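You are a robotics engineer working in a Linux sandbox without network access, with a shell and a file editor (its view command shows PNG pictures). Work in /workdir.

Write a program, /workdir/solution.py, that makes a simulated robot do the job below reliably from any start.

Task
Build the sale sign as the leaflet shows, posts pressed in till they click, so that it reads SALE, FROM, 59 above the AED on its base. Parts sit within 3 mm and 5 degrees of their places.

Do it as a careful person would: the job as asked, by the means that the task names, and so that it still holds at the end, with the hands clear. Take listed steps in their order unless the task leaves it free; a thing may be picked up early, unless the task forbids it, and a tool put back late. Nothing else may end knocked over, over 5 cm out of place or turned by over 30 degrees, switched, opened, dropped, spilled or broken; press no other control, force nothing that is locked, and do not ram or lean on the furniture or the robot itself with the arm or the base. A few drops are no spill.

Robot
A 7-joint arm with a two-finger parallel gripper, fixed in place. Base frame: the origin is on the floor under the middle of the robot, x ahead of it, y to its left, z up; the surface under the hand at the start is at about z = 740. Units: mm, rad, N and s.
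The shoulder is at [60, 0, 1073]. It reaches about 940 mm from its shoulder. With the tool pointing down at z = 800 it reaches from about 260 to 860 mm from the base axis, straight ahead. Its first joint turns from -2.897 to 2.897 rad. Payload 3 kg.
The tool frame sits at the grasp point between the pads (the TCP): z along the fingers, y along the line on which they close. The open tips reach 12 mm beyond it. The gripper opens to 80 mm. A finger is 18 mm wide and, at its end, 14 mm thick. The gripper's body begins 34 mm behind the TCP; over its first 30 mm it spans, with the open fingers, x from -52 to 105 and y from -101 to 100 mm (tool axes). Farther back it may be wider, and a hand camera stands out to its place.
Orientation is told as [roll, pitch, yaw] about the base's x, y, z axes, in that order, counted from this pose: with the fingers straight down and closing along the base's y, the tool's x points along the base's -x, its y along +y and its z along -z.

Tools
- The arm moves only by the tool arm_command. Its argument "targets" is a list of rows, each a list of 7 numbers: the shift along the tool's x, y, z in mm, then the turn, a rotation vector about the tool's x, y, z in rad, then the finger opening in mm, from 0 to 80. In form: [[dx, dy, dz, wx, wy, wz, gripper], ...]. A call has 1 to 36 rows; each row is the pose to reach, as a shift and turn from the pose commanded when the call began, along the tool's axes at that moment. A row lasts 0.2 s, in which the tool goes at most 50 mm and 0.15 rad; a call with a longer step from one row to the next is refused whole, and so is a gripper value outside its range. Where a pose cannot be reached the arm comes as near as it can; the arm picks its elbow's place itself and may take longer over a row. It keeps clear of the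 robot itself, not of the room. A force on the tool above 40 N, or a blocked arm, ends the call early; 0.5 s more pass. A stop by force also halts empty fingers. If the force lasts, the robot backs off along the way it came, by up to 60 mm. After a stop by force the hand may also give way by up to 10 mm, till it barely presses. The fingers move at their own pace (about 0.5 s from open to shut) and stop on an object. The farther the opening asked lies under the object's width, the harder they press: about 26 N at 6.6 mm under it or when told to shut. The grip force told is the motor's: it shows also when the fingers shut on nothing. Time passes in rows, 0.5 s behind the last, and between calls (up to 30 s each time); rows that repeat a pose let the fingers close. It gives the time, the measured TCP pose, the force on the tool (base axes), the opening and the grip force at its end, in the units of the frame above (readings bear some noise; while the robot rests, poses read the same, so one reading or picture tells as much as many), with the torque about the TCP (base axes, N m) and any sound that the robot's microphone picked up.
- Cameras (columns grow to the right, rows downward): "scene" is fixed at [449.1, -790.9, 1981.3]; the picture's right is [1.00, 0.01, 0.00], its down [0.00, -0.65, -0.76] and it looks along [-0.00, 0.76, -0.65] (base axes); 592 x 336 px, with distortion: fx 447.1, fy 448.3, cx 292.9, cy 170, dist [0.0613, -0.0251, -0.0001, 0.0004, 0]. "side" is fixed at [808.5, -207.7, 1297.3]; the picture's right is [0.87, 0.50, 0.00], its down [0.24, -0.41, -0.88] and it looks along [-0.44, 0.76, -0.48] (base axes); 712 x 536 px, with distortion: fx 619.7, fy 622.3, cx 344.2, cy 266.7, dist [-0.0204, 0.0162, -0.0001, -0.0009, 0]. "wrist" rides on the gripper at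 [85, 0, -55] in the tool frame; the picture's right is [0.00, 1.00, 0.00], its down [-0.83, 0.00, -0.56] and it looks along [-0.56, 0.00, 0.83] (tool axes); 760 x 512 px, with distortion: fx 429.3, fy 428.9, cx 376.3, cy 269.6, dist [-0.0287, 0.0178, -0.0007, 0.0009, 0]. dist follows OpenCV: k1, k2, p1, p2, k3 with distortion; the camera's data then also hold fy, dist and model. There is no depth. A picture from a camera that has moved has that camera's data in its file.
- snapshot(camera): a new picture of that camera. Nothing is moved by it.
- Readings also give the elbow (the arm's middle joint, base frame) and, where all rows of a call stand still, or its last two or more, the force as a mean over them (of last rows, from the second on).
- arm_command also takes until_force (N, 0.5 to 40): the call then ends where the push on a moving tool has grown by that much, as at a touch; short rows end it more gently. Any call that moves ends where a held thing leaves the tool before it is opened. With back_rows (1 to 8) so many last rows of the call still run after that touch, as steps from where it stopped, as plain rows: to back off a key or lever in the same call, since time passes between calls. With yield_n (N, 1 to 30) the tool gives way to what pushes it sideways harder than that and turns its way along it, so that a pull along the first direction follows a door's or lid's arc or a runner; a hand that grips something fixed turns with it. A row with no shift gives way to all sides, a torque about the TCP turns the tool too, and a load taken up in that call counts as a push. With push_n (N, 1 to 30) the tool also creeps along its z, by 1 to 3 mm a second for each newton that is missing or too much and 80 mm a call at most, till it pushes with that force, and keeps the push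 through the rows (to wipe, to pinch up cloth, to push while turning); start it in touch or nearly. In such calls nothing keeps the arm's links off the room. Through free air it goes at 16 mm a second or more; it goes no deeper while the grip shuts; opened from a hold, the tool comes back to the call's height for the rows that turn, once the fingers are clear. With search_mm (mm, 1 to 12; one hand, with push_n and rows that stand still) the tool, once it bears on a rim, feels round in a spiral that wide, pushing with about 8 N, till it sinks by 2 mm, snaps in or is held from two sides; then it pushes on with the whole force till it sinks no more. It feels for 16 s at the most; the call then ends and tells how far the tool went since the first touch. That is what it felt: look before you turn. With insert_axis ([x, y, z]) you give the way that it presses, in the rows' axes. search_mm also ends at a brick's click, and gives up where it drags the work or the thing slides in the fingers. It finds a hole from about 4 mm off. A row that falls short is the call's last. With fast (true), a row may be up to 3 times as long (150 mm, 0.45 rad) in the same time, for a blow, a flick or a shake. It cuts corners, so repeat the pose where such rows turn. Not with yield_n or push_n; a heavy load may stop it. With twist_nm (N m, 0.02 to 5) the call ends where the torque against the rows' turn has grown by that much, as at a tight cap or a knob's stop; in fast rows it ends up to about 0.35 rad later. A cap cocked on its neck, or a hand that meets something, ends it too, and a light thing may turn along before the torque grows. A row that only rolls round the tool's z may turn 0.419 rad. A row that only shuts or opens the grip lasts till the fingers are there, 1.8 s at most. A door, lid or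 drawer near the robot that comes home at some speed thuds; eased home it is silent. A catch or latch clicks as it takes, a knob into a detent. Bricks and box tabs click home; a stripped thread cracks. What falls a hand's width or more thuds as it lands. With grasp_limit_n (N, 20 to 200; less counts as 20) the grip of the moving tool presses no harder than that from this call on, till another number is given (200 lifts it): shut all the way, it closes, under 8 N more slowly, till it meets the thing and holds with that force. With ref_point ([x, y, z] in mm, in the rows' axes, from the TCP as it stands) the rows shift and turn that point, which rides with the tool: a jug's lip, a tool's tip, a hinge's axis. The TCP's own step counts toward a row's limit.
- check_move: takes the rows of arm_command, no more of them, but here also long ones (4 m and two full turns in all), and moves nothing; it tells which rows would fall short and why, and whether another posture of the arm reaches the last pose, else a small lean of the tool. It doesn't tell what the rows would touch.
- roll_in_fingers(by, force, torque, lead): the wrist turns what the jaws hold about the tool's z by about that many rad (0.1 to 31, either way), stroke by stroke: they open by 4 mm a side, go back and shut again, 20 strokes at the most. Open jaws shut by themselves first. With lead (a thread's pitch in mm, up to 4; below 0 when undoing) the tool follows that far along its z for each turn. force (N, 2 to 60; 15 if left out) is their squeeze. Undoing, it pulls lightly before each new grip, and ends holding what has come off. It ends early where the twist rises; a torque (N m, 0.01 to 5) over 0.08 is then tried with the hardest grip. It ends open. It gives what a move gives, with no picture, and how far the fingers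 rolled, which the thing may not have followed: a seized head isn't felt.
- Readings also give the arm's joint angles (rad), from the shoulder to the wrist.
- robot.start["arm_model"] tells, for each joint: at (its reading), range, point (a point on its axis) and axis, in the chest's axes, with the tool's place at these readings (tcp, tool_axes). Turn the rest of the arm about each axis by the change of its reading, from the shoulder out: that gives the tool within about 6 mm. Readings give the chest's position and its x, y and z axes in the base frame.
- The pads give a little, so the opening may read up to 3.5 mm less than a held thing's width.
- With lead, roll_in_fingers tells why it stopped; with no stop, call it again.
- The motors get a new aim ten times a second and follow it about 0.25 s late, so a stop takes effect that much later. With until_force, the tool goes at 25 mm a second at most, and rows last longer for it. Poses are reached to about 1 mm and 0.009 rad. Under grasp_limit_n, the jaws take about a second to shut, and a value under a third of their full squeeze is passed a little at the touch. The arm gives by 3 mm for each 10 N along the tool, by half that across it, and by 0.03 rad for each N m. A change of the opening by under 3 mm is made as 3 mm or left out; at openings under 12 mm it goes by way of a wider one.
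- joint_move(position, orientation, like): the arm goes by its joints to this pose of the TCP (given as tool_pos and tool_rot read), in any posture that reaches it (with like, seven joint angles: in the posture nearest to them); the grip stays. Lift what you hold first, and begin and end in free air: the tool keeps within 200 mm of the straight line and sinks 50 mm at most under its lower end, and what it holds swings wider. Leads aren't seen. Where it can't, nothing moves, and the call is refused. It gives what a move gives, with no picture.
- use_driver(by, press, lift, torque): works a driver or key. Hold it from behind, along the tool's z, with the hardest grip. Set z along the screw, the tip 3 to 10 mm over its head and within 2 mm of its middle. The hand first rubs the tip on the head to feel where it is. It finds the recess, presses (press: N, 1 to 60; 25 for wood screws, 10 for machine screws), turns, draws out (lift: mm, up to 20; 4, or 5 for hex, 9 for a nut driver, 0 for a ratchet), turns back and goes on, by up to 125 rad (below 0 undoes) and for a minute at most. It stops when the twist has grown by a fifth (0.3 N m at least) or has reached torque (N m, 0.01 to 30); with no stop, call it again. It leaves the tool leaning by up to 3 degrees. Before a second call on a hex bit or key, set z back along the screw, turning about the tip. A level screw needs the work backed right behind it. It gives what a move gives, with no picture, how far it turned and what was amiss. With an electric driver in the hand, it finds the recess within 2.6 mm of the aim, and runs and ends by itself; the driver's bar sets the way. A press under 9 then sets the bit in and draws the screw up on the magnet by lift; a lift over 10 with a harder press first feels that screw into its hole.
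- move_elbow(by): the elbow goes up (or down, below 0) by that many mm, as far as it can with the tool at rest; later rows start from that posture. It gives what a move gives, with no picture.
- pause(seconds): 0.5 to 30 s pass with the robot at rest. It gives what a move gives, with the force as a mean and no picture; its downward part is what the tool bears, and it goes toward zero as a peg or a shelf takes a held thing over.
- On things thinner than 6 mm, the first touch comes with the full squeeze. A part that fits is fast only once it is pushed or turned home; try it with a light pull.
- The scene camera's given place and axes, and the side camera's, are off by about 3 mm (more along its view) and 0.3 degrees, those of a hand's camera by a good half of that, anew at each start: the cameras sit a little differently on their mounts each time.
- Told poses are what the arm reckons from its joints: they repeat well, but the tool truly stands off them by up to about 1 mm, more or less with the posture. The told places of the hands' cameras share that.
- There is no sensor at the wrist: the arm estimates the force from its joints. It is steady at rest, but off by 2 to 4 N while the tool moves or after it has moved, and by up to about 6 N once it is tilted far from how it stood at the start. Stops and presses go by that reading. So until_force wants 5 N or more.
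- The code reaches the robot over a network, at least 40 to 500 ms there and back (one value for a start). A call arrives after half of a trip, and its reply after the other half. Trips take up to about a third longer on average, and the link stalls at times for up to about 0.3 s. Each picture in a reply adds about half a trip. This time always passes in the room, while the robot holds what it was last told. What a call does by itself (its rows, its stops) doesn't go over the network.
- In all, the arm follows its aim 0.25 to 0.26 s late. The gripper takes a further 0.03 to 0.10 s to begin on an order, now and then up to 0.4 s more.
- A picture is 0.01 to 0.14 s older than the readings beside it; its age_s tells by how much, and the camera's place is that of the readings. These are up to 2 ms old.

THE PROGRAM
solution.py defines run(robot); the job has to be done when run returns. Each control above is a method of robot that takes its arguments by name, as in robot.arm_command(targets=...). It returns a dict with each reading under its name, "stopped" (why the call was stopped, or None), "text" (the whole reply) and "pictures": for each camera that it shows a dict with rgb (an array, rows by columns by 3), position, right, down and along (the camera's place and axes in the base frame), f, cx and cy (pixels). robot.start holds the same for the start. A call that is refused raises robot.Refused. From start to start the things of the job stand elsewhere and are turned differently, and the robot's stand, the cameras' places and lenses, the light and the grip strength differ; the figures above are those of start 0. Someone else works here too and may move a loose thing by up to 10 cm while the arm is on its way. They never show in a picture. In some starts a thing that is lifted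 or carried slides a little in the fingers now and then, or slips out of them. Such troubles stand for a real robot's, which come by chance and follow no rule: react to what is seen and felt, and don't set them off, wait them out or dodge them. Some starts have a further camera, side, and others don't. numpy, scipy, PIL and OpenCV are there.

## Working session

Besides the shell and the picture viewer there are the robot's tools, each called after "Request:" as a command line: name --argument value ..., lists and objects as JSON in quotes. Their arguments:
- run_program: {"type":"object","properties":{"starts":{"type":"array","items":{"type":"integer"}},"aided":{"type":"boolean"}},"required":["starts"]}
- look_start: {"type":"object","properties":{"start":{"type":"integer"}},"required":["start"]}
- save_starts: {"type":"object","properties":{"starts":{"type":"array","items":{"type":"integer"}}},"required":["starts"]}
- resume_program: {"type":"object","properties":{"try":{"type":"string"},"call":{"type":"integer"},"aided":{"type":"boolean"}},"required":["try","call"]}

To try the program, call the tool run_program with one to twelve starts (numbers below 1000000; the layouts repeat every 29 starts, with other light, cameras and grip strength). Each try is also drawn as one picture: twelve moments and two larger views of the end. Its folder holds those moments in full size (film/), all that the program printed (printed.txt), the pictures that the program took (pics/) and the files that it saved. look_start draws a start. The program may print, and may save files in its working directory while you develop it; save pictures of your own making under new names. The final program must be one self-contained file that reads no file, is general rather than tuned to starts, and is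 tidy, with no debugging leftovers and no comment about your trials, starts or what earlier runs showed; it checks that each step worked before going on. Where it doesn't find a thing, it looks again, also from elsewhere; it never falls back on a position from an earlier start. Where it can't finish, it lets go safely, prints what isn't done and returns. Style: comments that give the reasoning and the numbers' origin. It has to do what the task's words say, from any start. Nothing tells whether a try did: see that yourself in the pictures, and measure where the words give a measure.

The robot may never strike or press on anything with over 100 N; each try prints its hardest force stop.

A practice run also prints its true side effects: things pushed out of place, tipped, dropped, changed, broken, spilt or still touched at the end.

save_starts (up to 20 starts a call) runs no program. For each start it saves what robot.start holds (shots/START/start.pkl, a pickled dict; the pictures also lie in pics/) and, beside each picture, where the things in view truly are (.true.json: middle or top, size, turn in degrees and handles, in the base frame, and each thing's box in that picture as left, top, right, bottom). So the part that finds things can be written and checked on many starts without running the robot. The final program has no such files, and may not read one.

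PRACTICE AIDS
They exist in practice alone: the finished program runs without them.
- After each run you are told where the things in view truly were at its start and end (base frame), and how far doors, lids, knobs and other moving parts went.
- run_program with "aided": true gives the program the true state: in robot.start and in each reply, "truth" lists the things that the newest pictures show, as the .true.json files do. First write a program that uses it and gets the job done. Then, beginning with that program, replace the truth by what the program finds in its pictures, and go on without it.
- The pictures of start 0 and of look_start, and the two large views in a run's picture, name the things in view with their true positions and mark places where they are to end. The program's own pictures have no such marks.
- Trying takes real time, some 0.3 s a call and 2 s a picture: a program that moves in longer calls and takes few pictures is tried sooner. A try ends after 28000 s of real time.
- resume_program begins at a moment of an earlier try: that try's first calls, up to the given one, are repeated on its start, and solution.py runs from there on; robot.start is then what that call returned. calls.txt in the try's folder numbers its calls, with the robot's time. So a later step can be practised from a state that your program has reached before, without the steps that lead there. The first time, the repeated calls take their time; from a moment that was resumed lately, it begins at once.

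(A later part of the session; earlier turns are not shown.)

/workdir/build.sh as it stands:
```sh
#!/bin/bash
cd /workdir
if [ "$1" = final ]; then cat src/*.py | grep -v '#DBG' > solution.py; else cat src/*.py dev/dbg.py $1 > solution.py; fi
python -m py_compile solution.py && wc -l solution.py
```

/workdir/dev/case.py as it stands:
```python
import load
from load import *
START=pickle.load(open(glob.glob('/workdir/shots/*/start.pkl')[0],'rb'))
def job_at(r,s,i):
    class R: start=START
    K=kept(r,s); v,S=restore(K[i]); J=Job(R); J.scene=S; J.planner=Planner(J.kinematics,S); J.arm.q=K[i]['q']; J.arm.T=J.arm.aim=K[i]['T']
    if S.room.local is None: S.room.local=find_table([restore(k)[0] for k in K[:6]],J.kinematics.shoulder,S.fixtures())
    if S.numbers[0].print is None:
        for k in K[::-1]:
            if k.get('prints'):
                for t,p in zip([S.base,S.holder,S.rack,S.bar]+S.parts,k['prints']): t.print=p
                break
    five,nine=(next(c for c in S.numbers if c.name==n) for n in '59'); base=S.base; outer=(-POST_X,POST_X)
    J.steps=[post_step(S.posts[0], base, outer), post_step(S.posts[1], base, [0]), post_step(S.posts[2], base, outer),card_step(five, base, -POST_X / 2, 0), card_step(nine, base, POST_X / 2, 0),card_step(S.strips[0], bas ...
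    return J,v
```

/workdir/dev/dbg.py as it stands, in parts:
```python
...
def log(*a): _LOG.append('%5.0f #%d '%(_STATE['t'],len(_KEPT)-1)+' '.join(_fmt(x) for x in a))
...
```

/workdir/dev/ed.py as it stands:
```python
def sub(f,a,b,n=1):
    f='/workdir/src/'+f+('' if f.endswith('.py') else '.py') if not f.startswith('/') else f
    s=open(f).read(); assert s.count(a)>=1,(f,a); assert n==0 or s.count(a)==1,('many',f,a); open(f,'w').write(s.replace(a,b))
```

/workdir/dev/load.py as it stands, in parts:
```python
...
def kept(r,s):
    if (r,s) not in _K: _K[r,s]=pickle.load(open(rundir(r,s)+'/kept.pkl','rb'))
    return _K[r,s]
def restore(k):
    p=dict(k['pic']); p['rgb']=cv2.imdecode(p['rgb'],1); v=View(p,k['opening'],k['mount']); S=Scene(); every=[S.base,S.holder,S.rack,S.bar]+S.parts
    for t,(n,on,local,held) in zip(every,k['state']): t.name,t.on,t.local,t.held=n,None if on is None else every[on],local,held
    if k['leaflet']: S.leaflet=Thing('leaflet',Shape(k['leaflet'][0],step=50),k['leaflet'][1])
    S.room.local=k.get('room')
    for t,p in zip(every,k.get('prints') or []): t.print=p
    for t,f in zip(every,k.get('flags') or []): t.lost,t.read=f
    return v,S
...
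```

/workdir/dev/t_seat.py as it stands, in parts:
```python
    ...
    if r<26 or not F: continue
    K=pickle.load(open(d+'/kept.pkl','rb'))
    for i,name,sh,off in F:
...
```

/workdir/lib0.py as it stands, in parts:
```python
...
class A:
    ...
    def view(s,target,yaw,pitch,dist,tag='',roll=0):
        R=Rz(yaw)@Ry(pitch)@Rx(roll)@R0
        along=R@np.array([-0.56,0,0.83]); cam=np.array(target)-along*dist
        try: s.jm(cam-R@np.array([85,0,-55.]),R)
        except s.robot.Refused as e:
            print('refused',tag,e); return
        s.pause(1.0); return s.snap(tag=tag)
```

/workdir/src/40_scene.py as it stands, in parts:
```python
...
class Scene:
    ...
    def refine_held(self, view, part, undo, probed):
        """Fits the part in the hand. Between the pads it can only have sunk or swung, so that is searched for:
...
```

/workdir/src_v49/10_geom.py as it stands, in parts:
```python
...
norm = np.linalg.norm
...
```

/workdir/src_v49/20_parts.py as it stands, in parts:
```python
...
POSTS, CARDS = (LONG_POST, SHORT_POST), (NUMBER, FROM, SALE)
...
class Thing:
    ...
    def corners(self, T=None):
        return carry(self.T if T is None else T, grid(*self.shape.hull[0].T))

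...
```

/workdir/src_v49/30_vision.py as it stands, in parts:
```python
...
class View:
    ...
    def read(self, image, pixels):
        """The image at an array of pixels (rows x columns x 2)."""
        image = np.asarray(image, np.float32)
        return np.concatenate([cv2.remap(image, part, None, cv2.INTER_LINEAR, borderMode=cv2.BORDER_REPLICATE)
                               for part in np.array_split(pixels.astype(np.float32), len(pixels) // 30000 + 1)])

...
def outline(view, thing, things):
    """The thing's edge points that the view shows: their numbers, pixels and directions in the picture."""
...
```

```bash
cd /workdir; f=$(ls -d runs/*_start151 | tail -1); sed -n '/== top bar/,$p' $f/log.txt | grep -v " way \|  cand" | cut -c1-140 | head -60; cd dev; python mk151.py held; cd ..; ./build.sh /tmp/r.py
```

```text
  453 #-1 == top bar
  458 #0 check base 0.77 [-0.61 2.68 0.00 0.00 0.00 3.66]
  458 #0 seated top bar 0.99 15.78
  458 #0 search top bar [370.6 410.8 974.0]
  461 #1 check base 0.75 [0.04 0.02 0.00 0.00 0.00 0.05]
  461 #1 seated top bar 0.99 15.68
  463 #2 check base 0.75 [-0.00 -0.02 0.00 0.00 0.00 -0.02]
  463 #2 seated top bar 0.99 15.72
  477 #5 found 3 0.71 [369.2 410.2 981.4] ()
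  495 #8 found 3 0.87 [369.7 409.8 980.3] ()
  495 #8 lies None True [-0.07 -0.01 1.00] [369.7 409.8 980.3]
  495 #8 plan base 0.09 [28.0 -0.00 15.0] [0.00 0.00 -1.00] [0.00 0.00 226.0] [0.00 0.00 -1.00]
  503 #9 check base 0.79 [1.28 -0.28 0.00 0.00 0.00 -0.98]
  506 #10 check top bar 0.98 [-1.35 -0.49 0.00 0.00 0.00 1.45]
  509 #11 grasp off [-1.43 -0.43 -0.29 3.25 -0.90 1.08] 21.40
  512 #12 held (0.94 0.73) [-0.09 -0.56 -9.11]
  512 #12 load 0.94 [-0.19 0.00 -0.13 -0.00 0.90 -0.00] 0.27
  514 #13 held (0.82 0.75) [-0.09 -0.50 -7.71]
  514 #13 load 0.82 [-0.20 0.00 -0.11 0.00 1.43 -0.00] 0.29
  517 #14 held (0.94 0.79) [-0.09 -0.56 -8.53]
  517 #14 load 0.94 [-0.18 0.00 -0.14 0.00 0.95 -0.00] 0.27
  517 #14 check base 0.93 [-2.26 -0.30 0.00 0.00 0.00 0.00]
  517 #14 off [3.20 -0.23 8.22 1.88 -0.08 0.33]
  518 #15 check base 0.86 [0.11 0.03 0.00 0.00 0.00 0.00]
  518 #15 off [0.30 0.06 2.85 1.36 -0.66 0.45]
  521 #16 unmoved 0.91
  521 #16 down [0.00 0.00] True 0.14 0.00
  530 #17 check base 0.75 [-0.37 2.73 0.00 0.00 0.00 6.39]
  530 #17 seated top bar 0.94 0.42
  532 #18 check base 0.73 [0.18 -0.36 0.00 0.00 0.00 -2.90]
  532 #18 seated 9 (0.94 0)
  532 #18 seated 5 (0.94 -2)
  532 #18 seated FROM (0.83 -2)
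  532 #18 seated SALE (0.91 2)
  532 #18 seated top bar 0.97 0.65
  532 #18 rss 231
2417 solution.py
```

Request:
resume_program --try "runs/050_start151" --call 271

```text
start 151: the program ran to its end; ended at 464 s after 17 calls; force stops 0; side effects: none; picture: runs/053_start151/film.png
truly, at the start (base frame, mm): sign base middle [369.0, 413.0, 757.0], turned -108.0 degrees; number nine card middle [111.0, 781.0, 798.0], turned -16.0 degrees; number five card middle [274.0, 735.0, 798.0], turned -16.0 degrees; red word strip middle [168.0, 635.0, 768.0], turned -16.0 degrees; white word strip middle [185.0, 692.0, 773.0], turned -16.0 degrees; black top bar middle [523.0, 216.0, 748.0], turned 64.0 degrees; long post middle [641.0, 492.0, 862.0], turned -32.0 degrees; short post middle [590.0, 524.0, 809.0], turned -32.0 degrees; long post middle [691.0, 461.0, 862.0], turned -32.0 degrees; post holder middle [641.0, 492.0, 754.0], turned -32.0 degrees; card rack middle [176.0, 697.0, 751.0], turned -16.0 degrees; number three card middle [193.0, 758.0, 798.0], turned -16.0 degrees
truly, at the end (base frame, mm): sign base middle [369.0, 413.0, 757.0], turned -108.0 degrees; number nine card middle [357.0, 375.0, 824.0], turned -108.0 degrees; number five card middle [382.0, 452.0, 824.0], turned -108.0 degrees; red word strip middle [369.0, 413.0, 894.0], turned -108.0 degrees; white word strip middle [369.0, 413.0, 939.0], turned -108.0 degrees; black top bar middle [369.0, 413.0, 974.0], turned -108.0 degrees; long post middle [394.0, 491.0, 868.0], turned 72.0 degrees; short post middle [369.0, 413.0, 814.0], turned 72.0 degrees; long post middle [345.0, 335.0, 868.0], turned 72.0 degrees; number three card middle [192.0, 756.0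, 798.0], turned -16.0 degrees; card rack middle [175.0, 696.0, 751.0], turned -16.0 degrees
The sign is built.
```

```bash
cd /workdir; f=$(ls -d runs/*_start151 | tail -1); cat $f/log.txt | grep -v " way \|  cand" | cut -c1-140 | head -70
```

```text
  446 #-1   !! (taken)
  446 #0 held (0.79 0.77) [0.49 1.44 33.6]
  446 #0 load 0.79 [0.75 0.00 -0.10 0.00 0.82 0.00] 0.78
  449 #1 unmoved 0.32
  449 #1 down [0.00 0.00] True 4.39 0
  453 #2 unmoved 0.31
  453 #2 down [-0.75 -1.30] True 0.92 0
  454 #2 ENTERED True
  455 #2 == first long post
  455 #2 == short post
  455 #2 == second long post
  455 #2 == 5
  455 #2 == 9
  455 #2 == FROM
  455 #2 == SALE
  455 #2 == top bar
  462 #3 check base 0.72 [-0.48 2.56 0.00 0.00 0.00 3.36]
  462 #3 seated top bar 0.91 0.73
  464 #4 check base 0.76 [0.04 -0.21 0.00 0.00 0.00 0.89]
  464 #4 seated 9 (0.94 -2)
  464 #4 seated 5 (0.95 -2)
  464 #4 seated FROM (0.83 -2)
  464 #4 seated SALE (0.91 0)
  464 #4 seated top bar 0.97 0.32
  464 #4 rss 165
```

```bash
cd /workdir/dev; cat > t_un.py <<'EOF'
from case import *
import re,gc
res=[]
load.log=lambda *a: res.append(a)
def profs(before,after,part):
    index, pixels, way = outline(before, part, [part])
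    top = (part.shape.along[index, 1] > 0) & (part.shape.edge[index, 2] == part.shape.high[2])
    across = pixels[top, None] + (way[top, ::-1] * (-1, 1))[:, None] * np.arange(-9, 10)[:, None]
    return [np.diff(np.log(view.read(view.image, across).mean(0) + 4), axis=0) for view in (before, after)]
K=kept(53,151); v0,S=restore(K[0])
for i in (1,2):
    v,S=restore(K[i]); g=S.bar.T; a,b=profs(v0,v,S.bar); print((a.sum(1)*100).round(),(b.sum(1)*100).round(),sep='\n')
    S.refine_held(v,S.bar,np.eye(4),True); print(res[-1],norm((S.bar.corners()-S.bar.corners(g))[:,::2],axis=1).max())
EOF
python t_un.py; for f in ../runs/04*/log.txt; do awk '/==/{p=$4} /unmoved/{print p,$4}' $f; done | sort -k1,1 -k2n | awk '{if($1!=l){printf "\n%s:",$1;n=0;l=$1} if(n++<9) printf " %s",$2}'; echo; for f in ../runs/0[234]*/log.txt; do awk '/==/{p=$4} / down /{if(p=="top" && $6=="True")print $7}' $f; done | sort -n | awk '{a[NR]=$1} END{print NR; for(i=1;i<=5;i++)printf "%s ",a[i]; printf "... "; for(i=NR-9;i<=NR;i++)printf "%s ",a[i]}'
```

```text
[ -1.  -3.  -2.  -2.  -4. -18. -38. -25.  14.  21.   5.  -8. -23. -31. -23. -14. -13. -10.]
[  3. -11. -18. -21. -20. -18. -14.  -9.  -3.  -2.  -2.   1.   3.   0.  -3.  -2.  -0.   1.]
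('held', [0.5231357319077024, 0.7470588235294118], array([  0.2 ,   0.42, -38.49])) 4.415670679715918
[ -1.  -3.  -2.  -2.  -4. -18. -38. -25.  14.  21.   5.  -8. -23. -31. -23. -14. -13. -10.]
[  7.  -6. -17. -24. -22. -19. -15.  -8.  -3.   0.  -1.  -2.   0.   1.   0.   0.   1.   0.]
('held', [0.7745314365675471, 0.7512605042016808], array([  0.16,   0.54, -34.68])) 1.9020409295792873

5: 0.89 0.90 0.93 0.95 0.95 0.96 0.96 0.97 0.97
9: 0.92 0.93 0.94 0.94 0.95 0.96 0.97 0.98 0.98
FROM: 0.67 0.70 0.71 0.73 0.80 0.86 0.88 0.88 0.89
SALE: 0.94 0.94 0.97 0.97 0.98 0.98 0.98 0.98 0.98
top: 0.57 0.87 0.90 0.95 0.95 0.96 0.98 0.98 0.98
73
-1.72 -1.16 -0.99 -0.70 -0.58 ... 3.42 5.85 6.05 6.14 6.33 6.54 12.96 14.43 14.79 16.09 
```

```bash
cd /workdir/dev; for f in ../runs/0[234]*/log.txt; do awk -v f=${f:8:12} '/==/{p=$4} / down /{if(p=="top" && $6=="True")print $7,f}' $f; done | sort -n | tail -22 | tr '\n' ';'; echo; cat > t_un2.py <<'EOF'
from case import *
import re,gc
def profs(before,after,part):
    index, pixels, way = outline(before, part, [part])
    top = (part.shape.along[index, 1] > 0) & (part.shape.edge[index, 2] == part.shape.high[2])
    across = pixels[top, None] + (way[top, ::-1] * (-1, 1))[:, None] * np.arange(-9, 10)[:, None]
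    return [np.diff(np.log(view.read(view.image, across).mean(0) + 4), axis=0) for view in (before, after)]
for d in sorted(glob.glob('/workdir/runs/0[45]*_start*')):
    try: L=open(d+'/log.txt').read()
    except: continue
    F=[(int(m.group(1)),float(m.group(2))) for m in re.finditer(r'#(\d+) unmoved (\S+)',L)]
    if not F: continue
    K=pickle.load(open(d+'/kept.pkl','rb'))
    for i,old in F:
        j=i-1
        while any(j==x for x,_ in F): j-=1
        v0,_=restore(K[j]); v,S=restore(K[i]); p=next(t for t in S.parts+[S.bar] if t.held); a,b=profs(v0,v,p)
        c=lambda a,b:2*(a*b).sum()/(a*a+b*b).sum()
        print(d[-12:],i,p.name.replace(' ',''),old,'%.2f %.2f'%(c(a,b),c(a-a.mean(0),b-b.mean(0))))
    del K; gc.collect()
EOF
python t_un2.py > /tmp/un.txt; wc -l < /tmp/un.txt; sort -k6 -n /tmp/un.txt | head -14
```

```text
0.80 048_start125;0.81 036_start83/;0.81 043_start123;0.85 048_start131;0.89 048_start124;0.91 043_start113;1.00 028_start49/;1.26 023_start15/;1.73 022_start20/;2.00 027_start6/l;2.22 037_start92/;2.23 029_start59/;3.42 022_start22/;5.85 022_start22/;6.05 022_start22/;6.14 022_start22/;6.33 022_start22/;6.54 022_start22/;12.96 022_start22/;14.43 022_start22/;14.79 022_start22/;16.09 022_start22/;
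130
053_start151 1 topbar 0.32 0.32 0.04
053_start151 2 topbar 0.31 0.31 0.07
048_start130 90 topbar 0.57 0.57 0.51
048_start128 54 FROM 0.71 0.71 0.59
043_start121 59 FROM 0.67 0.67 0.67
048_start126 55 FROM 0.7 0.70 0.70
048_start130 74 FROM 0.73 0.73 0.72
043_start117 57 FROM 0.88 0.88 0.80
043_start121 43 5 0.89 0.89 0.80
043_start123 67 FROM 0.8 0.80 0.81
043_start119 63 FROM 0.86 0.86 0.82
043_start121 75 topbar 0.87 0.87 0.85
043_start116 40 5 0.9 0.90 0.86
043_start122 54 FROM 0.88 0.88 0.87
```

```bash
cd /workdir; ls; grep -n "def unmoved" -A45 src/30_vision*.py
```

```text
__pycache__
build.sh
cases
chk.py
chk2.py
dev
lib0.py
pics
runs
shots
solution.py
src
src_v13
src_v29
src_v30
src_v36
src_v39
src_v48
src_v49
src_wip
start0
v
156:def unmoved(before, after, part):
157-    """Whether the top edge across a held part shows just as it did before. It is faint, but nothing hides it or lies beside it."""
158-    index, pixels, way = outline(before, part, [part])
159-    top = (part.shape.along[index, 1] > 0) & (part.shape.edge[index, 2] == part.shape.high[2])
160-    if not top.any():
161-        return False
162-    across = pixels[top, None] + (way[top, ::-1] * (-1, 1))[:, None] * np.arange(-9, 10)[:, None]
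163-    a, b = (np.diff(np.log(view.read(view.image, across).mean(0) + 4), axis=0) for view in (before, after))
164-    log("unmoved", 2 * (a * b).sum() / ((a * a).sum() + (b * b).sum()))  #DBG
165-    return 2 * (a * b).sum() > 0.3 * (a * a + b * b).sum()      # 1 would be the very same; a shift by 2 px leaves under 0.2
166-
167-
168-def nearest_edges(view, pixels, way, reach):
169-    """Looks across each predicted edge point for the true edge: where it is, the normal, and a weight."""
170-    normal = way[:, ::-1] * (-1, 1)
171-    steps = np.arange(-reach - 1, reach + 1.01, 0.5)
172-    across = pixels[:, None] + normal[:, None] * steps[:, None]
173-    profile = sum(view.read(view.image, across + k * way[:, None]) for k in (-1.5, -0.5, 0.5, 1.5)) / 4
174-    slope = norm(profile[:, 2:] - profile[:, :-2], axis=-1)
175-    steps, middle = steps[2:-2], slope[:, 1:-1]
176-    merit = ((middle >= slope[:, :-2]) & (middle > slope[:, 2:])) * np.sqrt(middle) * np.exp(-(steps / reach) ** 2)
177-    best, rows = merit.argmax(1), np.arange(len(pixels))
178-    before, peak, after = (slope[rows, best + k] for k in range(3))
179-    offset = steps[best] + np.clip(0.25 * (before - after) / np.minimum(before - 2 * peak + after, -1e-6), -0.5, 0.5)
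180-    weight = np.clip((peak - 2.5) / 12, 0, 1) * (merit.max(1) > 0)      # grain alone gives slopes up to 2.5
181-    return pixels + normal * offset[:, None], normal, weight
182-
183-
184-def votes(along, thing=None):
185-    """Weights that give the edges of each direction an equal say: long ones alone do not show a shift along them."""
186-    say = np.ones(3)
187-    if thing and thing.held and thing.shape in POSTS:       # its short edges along the pads are too like those of the fingers
188-        say = np.r_[1.01 - abs(thing.T[0, :2]), 2]
189-    weight = along @ (say / np.maximum(along.sum(0), 12))
190-    return weight / weight.sum()
191-
192-
193-def changed(thing, T, change):
194-    """A standing thing moves about its own origin, a held one about the point between the pads."""
195-    return change @ T if thing.held else T @ change
196-
197-
198-def fit_edges(views, group, spread, things, reaches=(4, 3, 2, 2), mount_spread=(0,) * 6):
199-    """Moves the first of a group (the rest stand in it) till all their edges lie on the picture's.
200-
201-    The spreads say how far each of the six freedoms may be expected to be off; with a spread for
```

```bash
cd /workdir; grep -n "def enter" -A110 src/80_job*.py; cat dev/ed.py; cat build.sh
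```

```text
465:    def enter(self, step, place, slide, before=None):
466-        """Lowers the load from above its entry till `slide` short of its place, feeling about where it
467-        does not go in at once, and lets go. Tells whether it went in. `before` is the last picture of it."""
468-        arm, part, scene = self.arm, step.part, self.scene
469-        home, post = step.carrier.T @ place, part.shape in POSTS
470-
471-        def height():
472-            return part.corners(arm.T @ part.T)[:, 2].min() - part.corners(home)[:, 2].min()
473-
474-        hover, arm.clicked = arm.aim, False
475-        for number, nudge in enumerate(nudges(5 if post or step.carrier is scene.rack else 3.1, step.carrier is scene.rack)):
476-            if post and number % 5 == 1:        # it may have sunk in the fingers since, or swung on the rim
477-                view = self.look()
478-                if self.slipped(view) or self.slipped(view, probed=True):
479-                    return False
480-            if number:
481-                arm.move(at(*step.carrier.T[:2, :2] @ nudge) @ hover, 3, until_force=12)
482-            caught = False
483-            if step.carrier is scene.base and not post:
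484-                # Where a card or the bar catches on a post, it swings in the fingers with hardly any force.
485-                # The bar goes all the way before the look: its rounded edges would hide a lesser swing.
486-                caught = arm.lower(height() + (4 if part is scene.bar else PROBE - step.entry), 8, 3)
487-                self.went(True)
488-                view = self.look()
489-                if not unmoved(before, view, part) and self.slipped(view, probed=True):
490-                    return False
491-            # A card that runs in its grooves may rub hard enough to stop the hand; it then only has to go on.
492-            for _ in range(3 if step.carrier is scene.base and part.shape in CARDS else 1):
493-                stopped = caught or arm.lower(height() - slide + (4 if slide < 1 else 0), 8, 3)
494-                self.went(True)
495-                if not stopped or height() < slide + 4:
496-                    break
497-            log("down", nudge, stopped, height(), slide)  #DBG
498-            if step.carrier is TABLE_TOP:
499-                break
500-            if step.carrier is scene.rack and number % 4 == 0 and height() > 0.6 * step.entry and arm.opening < 10:
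501-                arm.feel(4, 8)      # also finds a slot that is a little askew; a card held by its edges would only swing
502-                self.went(True)
503-                log("felt", height(), arm.stopped)  #DBG
504-            if post and 3 < height() < step.entry - 3.5:
505-                # It has found the mouth. Either it rubs, or it hangs lower than was seen and is at its catch already.
506-                extra, force = (8, 22) if step.carrier is scene.base else (0, 14)     # the arm gives by 3 mm for each 10 N
507-                arm.lower(height() + extra, force, 1.5)
508-                self.went(True)
509-            if post and arm.clicked or height() < slide + (4 if step.carrier is scene.base else 0.6 * step.entry):
510-                break
511-            hover = raised(hover, max(arm.T[2, 3] + 3 - hover[2, 3], 0))
512-            self.went(not arm.lower(arm.aim[2, 3] - hover[2, 3], 30, 5))
513-        else:
514-            return False
515-        if post and step.carrier is scene.base:
516-            if not self.press():
517-                return False
518-            self.done.append(part)
519-        arm.jaws(step.opening(inv(self.gripped)))
520-        # In the sign, or back where it came from, it is as expected; elsewhere it has to be looked at.
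521-        if step.carrier is scene.base or (step.carrier is not TABLE_TOP and not step.grips):
522-            self.unload(step.carrier, place)
523-        else:
524-            self.unload(None, home)
525-        return True
526-
527-    def press(self):
528-        """Presses a post till it clicks; that takes 12 to 18 N. If no click is heard, a light pull tells."""
529-        arm = self.arm
530-        for force in (20, 28, 35):
531-            arm.lower(16, force, 1.5)
532-            self.went(True)
533-            log("press", force, arm.clicked)  #DBG
534-            if arm.clicked:
535-                return True
536-        arm.move(raised(arm.aim, 2))
537-        fast = arm.lower(-8, 8, 1)
538-        if not fast:
539-            arm.lower(-TENON, 15)
540-        return fast
541-
542-    def sign_view(self):
543-        """A picture of the sign's front."""
544-        base = self.scene.base
545-        front = yaw_of(base.T) + np.pi / 2 + np.array([0, 0.35, -0.35, 0.7, -0.7])
546-        view = self.view_of(carry(base.T, [0, 0, 120]), front, (0.9, 0.75, 0.6, 0.45), (370, 430, 320))
547-        view = view or self.view_of(carry(base.T, [0, 0, 120]), front + np.pi, (0.9, 0.75, 0.6, 0.45), (370, 430, 320))
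548-        if view is None:
549-            raise Trouble("cannot get a view of the sign")
550-        self.check(view, base)
551-        return view
552-
553-    def verify(self, step, place):
554-        """Looks whether a card or the bar sits in its place."""
555-        part, view = step.part, self.sign_view()
556-        with self.scene.supposing():
557-            part.on, part.local = self.scene.base, place
558-            seated = self.scene.seated(view, part)
559-        if seated:
560-            self.accept(part, place)
561-        return seated
562-
563-    def accept(self, part, place):
564-        part.on, part.local, part.lost = self.scene.base, place, False
565-        self.done.append(part)
566-
567-    def advance(self, step, later):
568-        """Does the next thing that the step's part needs. Tells whether it is in its place."""
569-        part = step.part
570-        if part.held:
571-            if not self.targets:
572-                raise GiveUp(f"the {part.name} cannot be put down")
573-            if not self.put(*self.targets[0]):
574-                del self.targets[0]
575-        elif part.lost:
def sub(f,a,b,n=1):
    f='/workdir/src/'+f+('' if f.endswith('.py') else '.py') if not f.startswith('/') else f
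    s=open(f).read(); assert s.count(a)>=1,(f,a); assert n==0 or s.count(a)==1,('many',f,a); open(f,'w').write(s.replace(a,b))
#!/bin/bash
cd /workdir
if [ "$1" = final ]; then cat src/*.py | grep -v '#DBG' > solution.py; else cat src/*.py dev/dbg.py $1 > solution.py; fi
python -m py_compile solution.py && wc -l solution.py
```

```bash
cd /workdir; grep -n "def slipped" -A40 src/80_job*.py; grep -n "^PIN\|^PROBE\|^TENON" src/*.py; cat dev/mk151.py
```

```text
420:    def slipped(self, view, probed=False):
421-        """Measures the load in the hand, and tells whether it has moved there."""
422-        part = self.load
423-        part.T = at(y=np.median(self.sides or [0])) @ self.gripped
424-        share = self.scene.refine_held(view, part, self.taken @ inv(self.gripped), probed)
425-        if part.shape in POSTS and share > 0.6:
426-            self.sides.append(carry(part.T @ inv(self.gripped), [0, 0, 30])[1])
427-        log("load", share, untwist(part.T @ inv(self.gripped)) * (1, 1, 1, 1e3, 1e3, 1e3), part.off(self.gripped))  #DBG
428-        moved = norm((part.corners() - part.corners(self.gripped))[:, ::2], axis=1).max() > 5
429-        if moved:
430-            self.gripped = twist(untwist(part.T @ inv(self.gripped)) * (1, 0, 1, 0, 1, 0)) @ self.gripped
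431-        return moved
432-
433-    def put(self, step, place):
434-        """Takes the load to a place and puts it in. Tells whether that could be done."""
435-        arm, part, carrier = self.arm, step.part, step.carrier
436-        for _ in range(3):
437-            insertion = self.planner.insertion(step, place, inv(self.gripped), lenient=True)
438-            if insertion is None:
439-                return False
440-            self.travel(insertion.top, insertion.posture)
441-            view = self.look()
442-            if not self.slipped(view):
443-                break
444-        # If the camera looks down, it sees the part and its place together, and their errors cancel.
445-        sighted = carrier is not TABLE_TOP and min(arm.T[2, 2], view.told[2, 2]) < -0.85
446-        if not sighted:
447-            part.T = self.gripped
448-        for height in (7, 4, 2, 2) if sighted else (4,):
449-            if sighted:
450-                self.check(view, carrier)
451-            goal = raised(carrier.T @ place, step.entry + height)
452-            off = untwist(inv(goal) @ view.hand @ part.T)
453-            log("off", off * (1, 1, 1, 1e3, 1e3, 1e3))  #DBG
454-            if sighted and height < 7 and max(norm(off[:2]), abs(off[5]) * part.shape.high[0]) < 0.7:
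455-                break
456-            touched = not arm.move(arm.aim @ inv(view.hand) @ goal @ inv(part.T), 3, until_force=8)
457-            self.went(True)
458-            if touched:
459-                break
460-            view = self.look()
src/20_parts.py:70:TENON, PIN = 18.0, 13.0
src/40_scene.py:7:PROBE = 9.0                             # how deep a card is first tried in its place: well past the chamfers
from case import *
import base64
S,M=pickle.load(open('/tmp/s151.pkl','rb')); every=[S.base,S.holder,S.rack,S.bar]+S.parts
S.bar.on,S.bar.local=S.base,at(0,0,BASE_TOP+LONG,np.pi)
k=dict(state=[(t.name,None if t.on is None else every.index(t.on),t.local,False) for t in every],prints=[t.print for t in every],leaflet=S.leaflet.T,room=S.room.local,mount=M)
open('/tmp/r.py','w').write('''
import base64
_K=_pk.loads(base64.b64decode(%r)); _MODE=%r
def _survey(self):
    k=_K; S=self.scene; every=[S.base,S.holder,S.rack,S.bar]+S.parts
    for t,(n,on,local,held) in zip(every,k['state']): t.name,t.on,t.local,t.held=n,None if on is None else every[on],local,False
    S.leaflet=Thing('leaflet',LEAFLET,k['leaflet']); S.room.local=k['room']; self.mount=k['mount']
    for t,p in zip(every,k['prints']): t.print=p
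    self.done=[t for t in S.parts if t.on is S.base]; self.arm.grip=42.0
    return True
Job.survey=_survey; Job.read_cards=lambda self: True
def _arrange(self):
    if _MODE=='held':
        S=self.scene; bar=S.bar; step=self.steps[-1]; place=bar.local; self.arm.grip=0.0
        self.gripped=self.taken=inv(hand_pose(-28,0,15)); self.load,bar.on,bar.held,bar.local=bar,None,True,self.gripped
        aside=table_step(bar,[]); self.targets=[(step,place)]+[(aside,at(523,216,0,1.1))]*2
        v=self.look(); self.slipped(v); e=self.enter(step,place,0,v); log('ENTERED',e); self.went(self.arm.move(raised(self.arm.aim,28)))
    return True
Job.arrange=_arrange
_adv=Job.advance
Job.advance=lambda self,step,later: step.part in self.done or _adv(self,step,later)
'''%(base64.b64encode(pickle.dumps(k)),sys.argv[1]))
```

```bash
cd /workdir/dev; cat > e.py <<'EOF'
from ed import sub
sub('30_vision','''    log("unmoved", 2 *''','''    a, b = a - a.mean(0), b - b.mean(0)         # a mere slope in the brightness is no edge
    log("unmoved", 2 *''')
sub('80_job','''        home, post = step.carrier.T @ place, part.shape in POSTS

        def height():''','''        home, post = step.carrier.T @ place, part.shape in POSTS
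        # Below this height it is in. A bar with one end on top of its pin stops the hand some 4 mm too high.
        down = slide + (3 if part is scene.bar and step.carrier is scene.base else 4 if step.carrier is scene.base else 0.6 * step.entry)

        def height():''')
sub('80_job','''            if post and arm.clicked or height() < slide + (4 if step.carrier is scene.base else 0.6 * step.entry):''','''            if post and arm.clicked or height() < down:''')
EOF
python e.py; cd ..; sed -n 465,520p src/80_job.py; awk '{print length}' src/*.py | sort -n | tail -5
```

```text
    def enter(self, step, place, slide, before=None):
        """Lowers the load from above its entry till `slide` short of its place, feeling about where it
        does not go in at once, and lets go. Tells whether it went in. `before` is the last picture of it."""
        arm, part, scene = self.arm, step.part, self.scene
        home, post = step.carrier.T @ place, part.shape in POSTS
        # Below this height it is in. A bar with one end on top of its pin stops the hand some 4 mm too high.
        down = slide + (3 if part is scene.bar and step.carrier is scene.base else 4 if step.carrier is scene.base else 0.6 * step.entry)

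        def height():
            return part.corners(arm.T @ part.T)[:, 2].min() - part.corners(home)[:, 2].min()

        hover, arm.clicked = arm.aim, False
        for number, nudge in enumerate(nudges(5 if post or step.carrier is scene.rack else 3.1, step.carrier is scene.rack)):
            if post and number % 5 == 1:        # it may have sunk in the fingers since, or swung on the rim
                view = self.look()
                if self.slipped(view) or self.slipped(view, probed=True):
                    return False
            if number:
                arm.move(at(*step.carrier.T[:2, :2] @ nudge) @ hover, 3, until_force=12)
            caught = False
            if step.carrier is scene.base and not post:
                # Where a card or the bar catches on a post, it swings in the fingers with hardly any force.
                # The bar goes all the way before the look: its rounded edges would hide a lesser swing.
                caught = arm.lower(height() + (4 if part is scene.bar else PROBE - step.entry), 8, 3)
                self.went(True)
                view = self.look()
                if not unmoved(before, view, part) and self.slipped(view, probed=True):
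                    return False
            # A card that runs in its grooves may rub hard enough to stop the hand; it then only has to go on.
            for _ in range(3 if step.carrier is scene.base and part.shape in CARDS else 1):
                stopped = caught or arm.lower(height() - slide + (4 if slide < 1 else 0), 8, 3)
                self.went(True)
                if not stopped or height() < slide + 4:
                    break
            log("down", nudge, stopped, height(), slide)  #DBG
            if step.carrier is TABLE_TOP:
                break
            if step.carrier is scene.rack and number % 4 == 0 and height() > 0.6 * step.entry and arm.opening < 10:
                arm.feel(4, 8)      # also finds a slot that is a little askew; a card held by its edges would only swing
                self.went(True)
                log("felt", height(), arm.stopped)  #DBG
            if post and 3 < height() < step.entry - 3.5:
                # It has found the mouth. Either it rubs, or it hangs lower than was seen and is at its catch already.
                extra, force = (8, 22) if step.carrier is scene.base else (0, 14)     # the arm gives by 3 mm for each 10 N
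                arm.lower(height() + extra, force, 1.5)
                self.went(True)
            if post and arm.clicked or height() < down:
                break
            hover = raised(hover, max(arm.T[2, 3] + 3 - hover[2, 3], 0))
            self.went(not arm.lower(arm.aim[2, 3] - hover[2, 3], 30, 5))
        else:
            return False
        if post and step.carrier is scene.base:
            if not self.press():
                return False
            self.done.append(part)
139
144
146
146
157
```

```bash
cd /workdir/dev; cat > e.py <<'EOF'
from ed import sub
sub('80_job','''(3 if part is scene.bar and step.carrier is scene.base else 4 if step.carrier is scene.base else 0.6 * step.entry)''','''(0.6 * step.entry if step.carrier is not scene.base else 3 if part is scene.bar else 4)''')
EOF
python e.py; ls /tmp/s151.pkl && python mk151.py held; cd ..; ./build.sh /tmp/r.py
```

```text
/tmp/s151.pkl
2420 solution.py
```

Request:
resume_program --try "runs/050_start151" --call 271

```text
start 151: the program ran to its end; ended at 544 s after 75 calls; force stops 0; side effects: none; picture: runs/054_start151/film.png
truly, at the start (base frame, mm): sign base middle [369.0, 413.0, 757.0], turned -108.0 degrees; number nine card middle [111.0, 781.0, 798.0], turned -16.0 degrees; number five card middle [274.0, 735.0, 798.0], turned -16.0 degrees; red word strip middle [168.0, 635.0, 768.0], turned -16.0 degrees; white word strip middle [185.0, 692.0, 773.0], turned -16.0 degrees; black top bar middle [523.0, 216.0, 748.0], turned 64.0 degrees; long post middle [641.0, 492.0, 862.0], turned -32.0 degrees; short post middle [590.0, 524.0, 809.0], turned -32.0 degrees; long post middle [691.0, 461.0, 862.0], turned -32.0 degrees; post holder middle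 [641.0, 492.0, 754.0], turned -32.0 degrees; card rack middle [176.0, 697.0, 751.0], turned -16.0 degrees; number three card middle [193.0, 758.0, 798.0], turned -16.0 degrees
truly, at the end (base frame, mm): sign base middle [369.0, 413.0, 757.0], turned -108.0 degrees; number nine card middle [357.0, 375.0, 824.0], turned -108.0 degrees; number five card middle [382.0, 452.0, 824.0], turned -108.0 degrees; red word strip middle [369.0, 413.0, 894.0], turned -108.0 degrees; white word strip middle [369.0, 413.0, 939.0], turned -108.0 degrees; black top bar middle [370.0, 412.0, 974.0], turned -108.0 degrees; long post middle [394.0, 491.0, 868.0], turned 72.0 degrees; short post middle [369.0, 413.0, 814.0], turned 72.0 degrees; long post middle [345.0, 335.0, 868.0], turned 72.0 degrees; number three card middle [192.0, 756.0, 798.0], turned -16.0 degrees; card rack middle [175.0, 696.0, 751.0], turned -16.0 degrees
The sign is built.
```

```bash
cd /workdir; grep -n "unmoved\|down\|ENTERED\|load" runs/054_start151/log.txt | head -30; ./build.sh final; python dev/lint.py; cp -r src src_v55; cp solution.py /tmp/final_v55.py; grep -c "DBG\|log(" solution.py
```

```text
3:  446 #0 load 0.75 [0.75 0.00 -0.11 0.00 0.68 0.00] 0.78
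4:  449 #1 unmoved -0.10
6:  449 #1 load 0.74 [0.82 0.00 0.84 0.00 -19.7 0.00] 2.37
7:  449 #1 down [0.00 0.00] True 1.85 0
8:  450 #1 ENTERED True
71:  512 #14 load 0.58 [0.47 0.00 0.00 0.00 -1.00 0.00] 0.49
74:  514 #15 load 0.70 [0.54 0.00 -0.07 -0.00 -4.94 0.00] 0.89
76:  517 #16 load 0.77 [0.38 0.00 0.94 0.00 33.9 -0.00] 5.35
79:  519 #17 load 0.74 [0.04 0.00 -0.10 -0.00 0.31 0.00] 0.13
81:  522 #18 load 0.86 [-0.32 0.00 1.02 0.00 62.0 -0.00] 8.92
84:  525 #19 load 0.86 [-0.01 0.00 -0.05 0.00 -0.77 -0.00] 0.15
86:  527 #20 load 0.84 [-0.01 0.00 -0.02 0.00 -0.04 -0.00] 0.03
91:  532 #22 unmoved -0.31
93:  532 #22 load 0.84 [-0.09 0.00 -0.71 0.00 0.32 -0.00] 0.74
94:  533 #22 down [0.00 0.00] False -0.59 0.00
2302 solution.py
unused def run 2294
longest [138, 138, 138, 139, 139, 139, 144, 146]
2
```

```bash
cd /workdir; grep -n "DBG\|log(" solution.py; cat dev/meas.py
```

```text
338:        logs = np.log(cv2.GaussianBlur(self.image, (0, 0), 0.8) + 4)
402:    a, b = (np.diff(np.log(view.read(view.image, across).mean(0) + 4), axis=0) for view in (before, after))
"""rows: start; then x y z yaw of base, 9, 5, FROM, SALE, bar, long, short, long (as reported at the end)"""
import sys, numpy as np
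for row in sys.stdin:
    v=np.array(row.split(),float); s=int(v[0]); P=v[1:].reshape(9,4); b=P[0]; a=np.radians(b[3]); u=np.array([np.cos(a),np.sin(a)])
    side=np.sign((P[6,:2]-b[:2])@u)
    want=[(41,824),(-41,824),(0,894),(0,939),(0,974),(82*side,868),(0,814),(-82*side,868)]
    d=[np.linalg.norm(p[:3]-np.r_[b[:2]+x*u,z]) for p,(x,z) in zip(P[1:],want)]
    t=[abs((p[3]-b[3]+h/2)%h-h/2) for p,h in zip(P[1:],[360]*4+[180]*4)]
    print(s,'worst offset %.1f mm, worst turn %.0f deg'%(max(d),max(t)))
```

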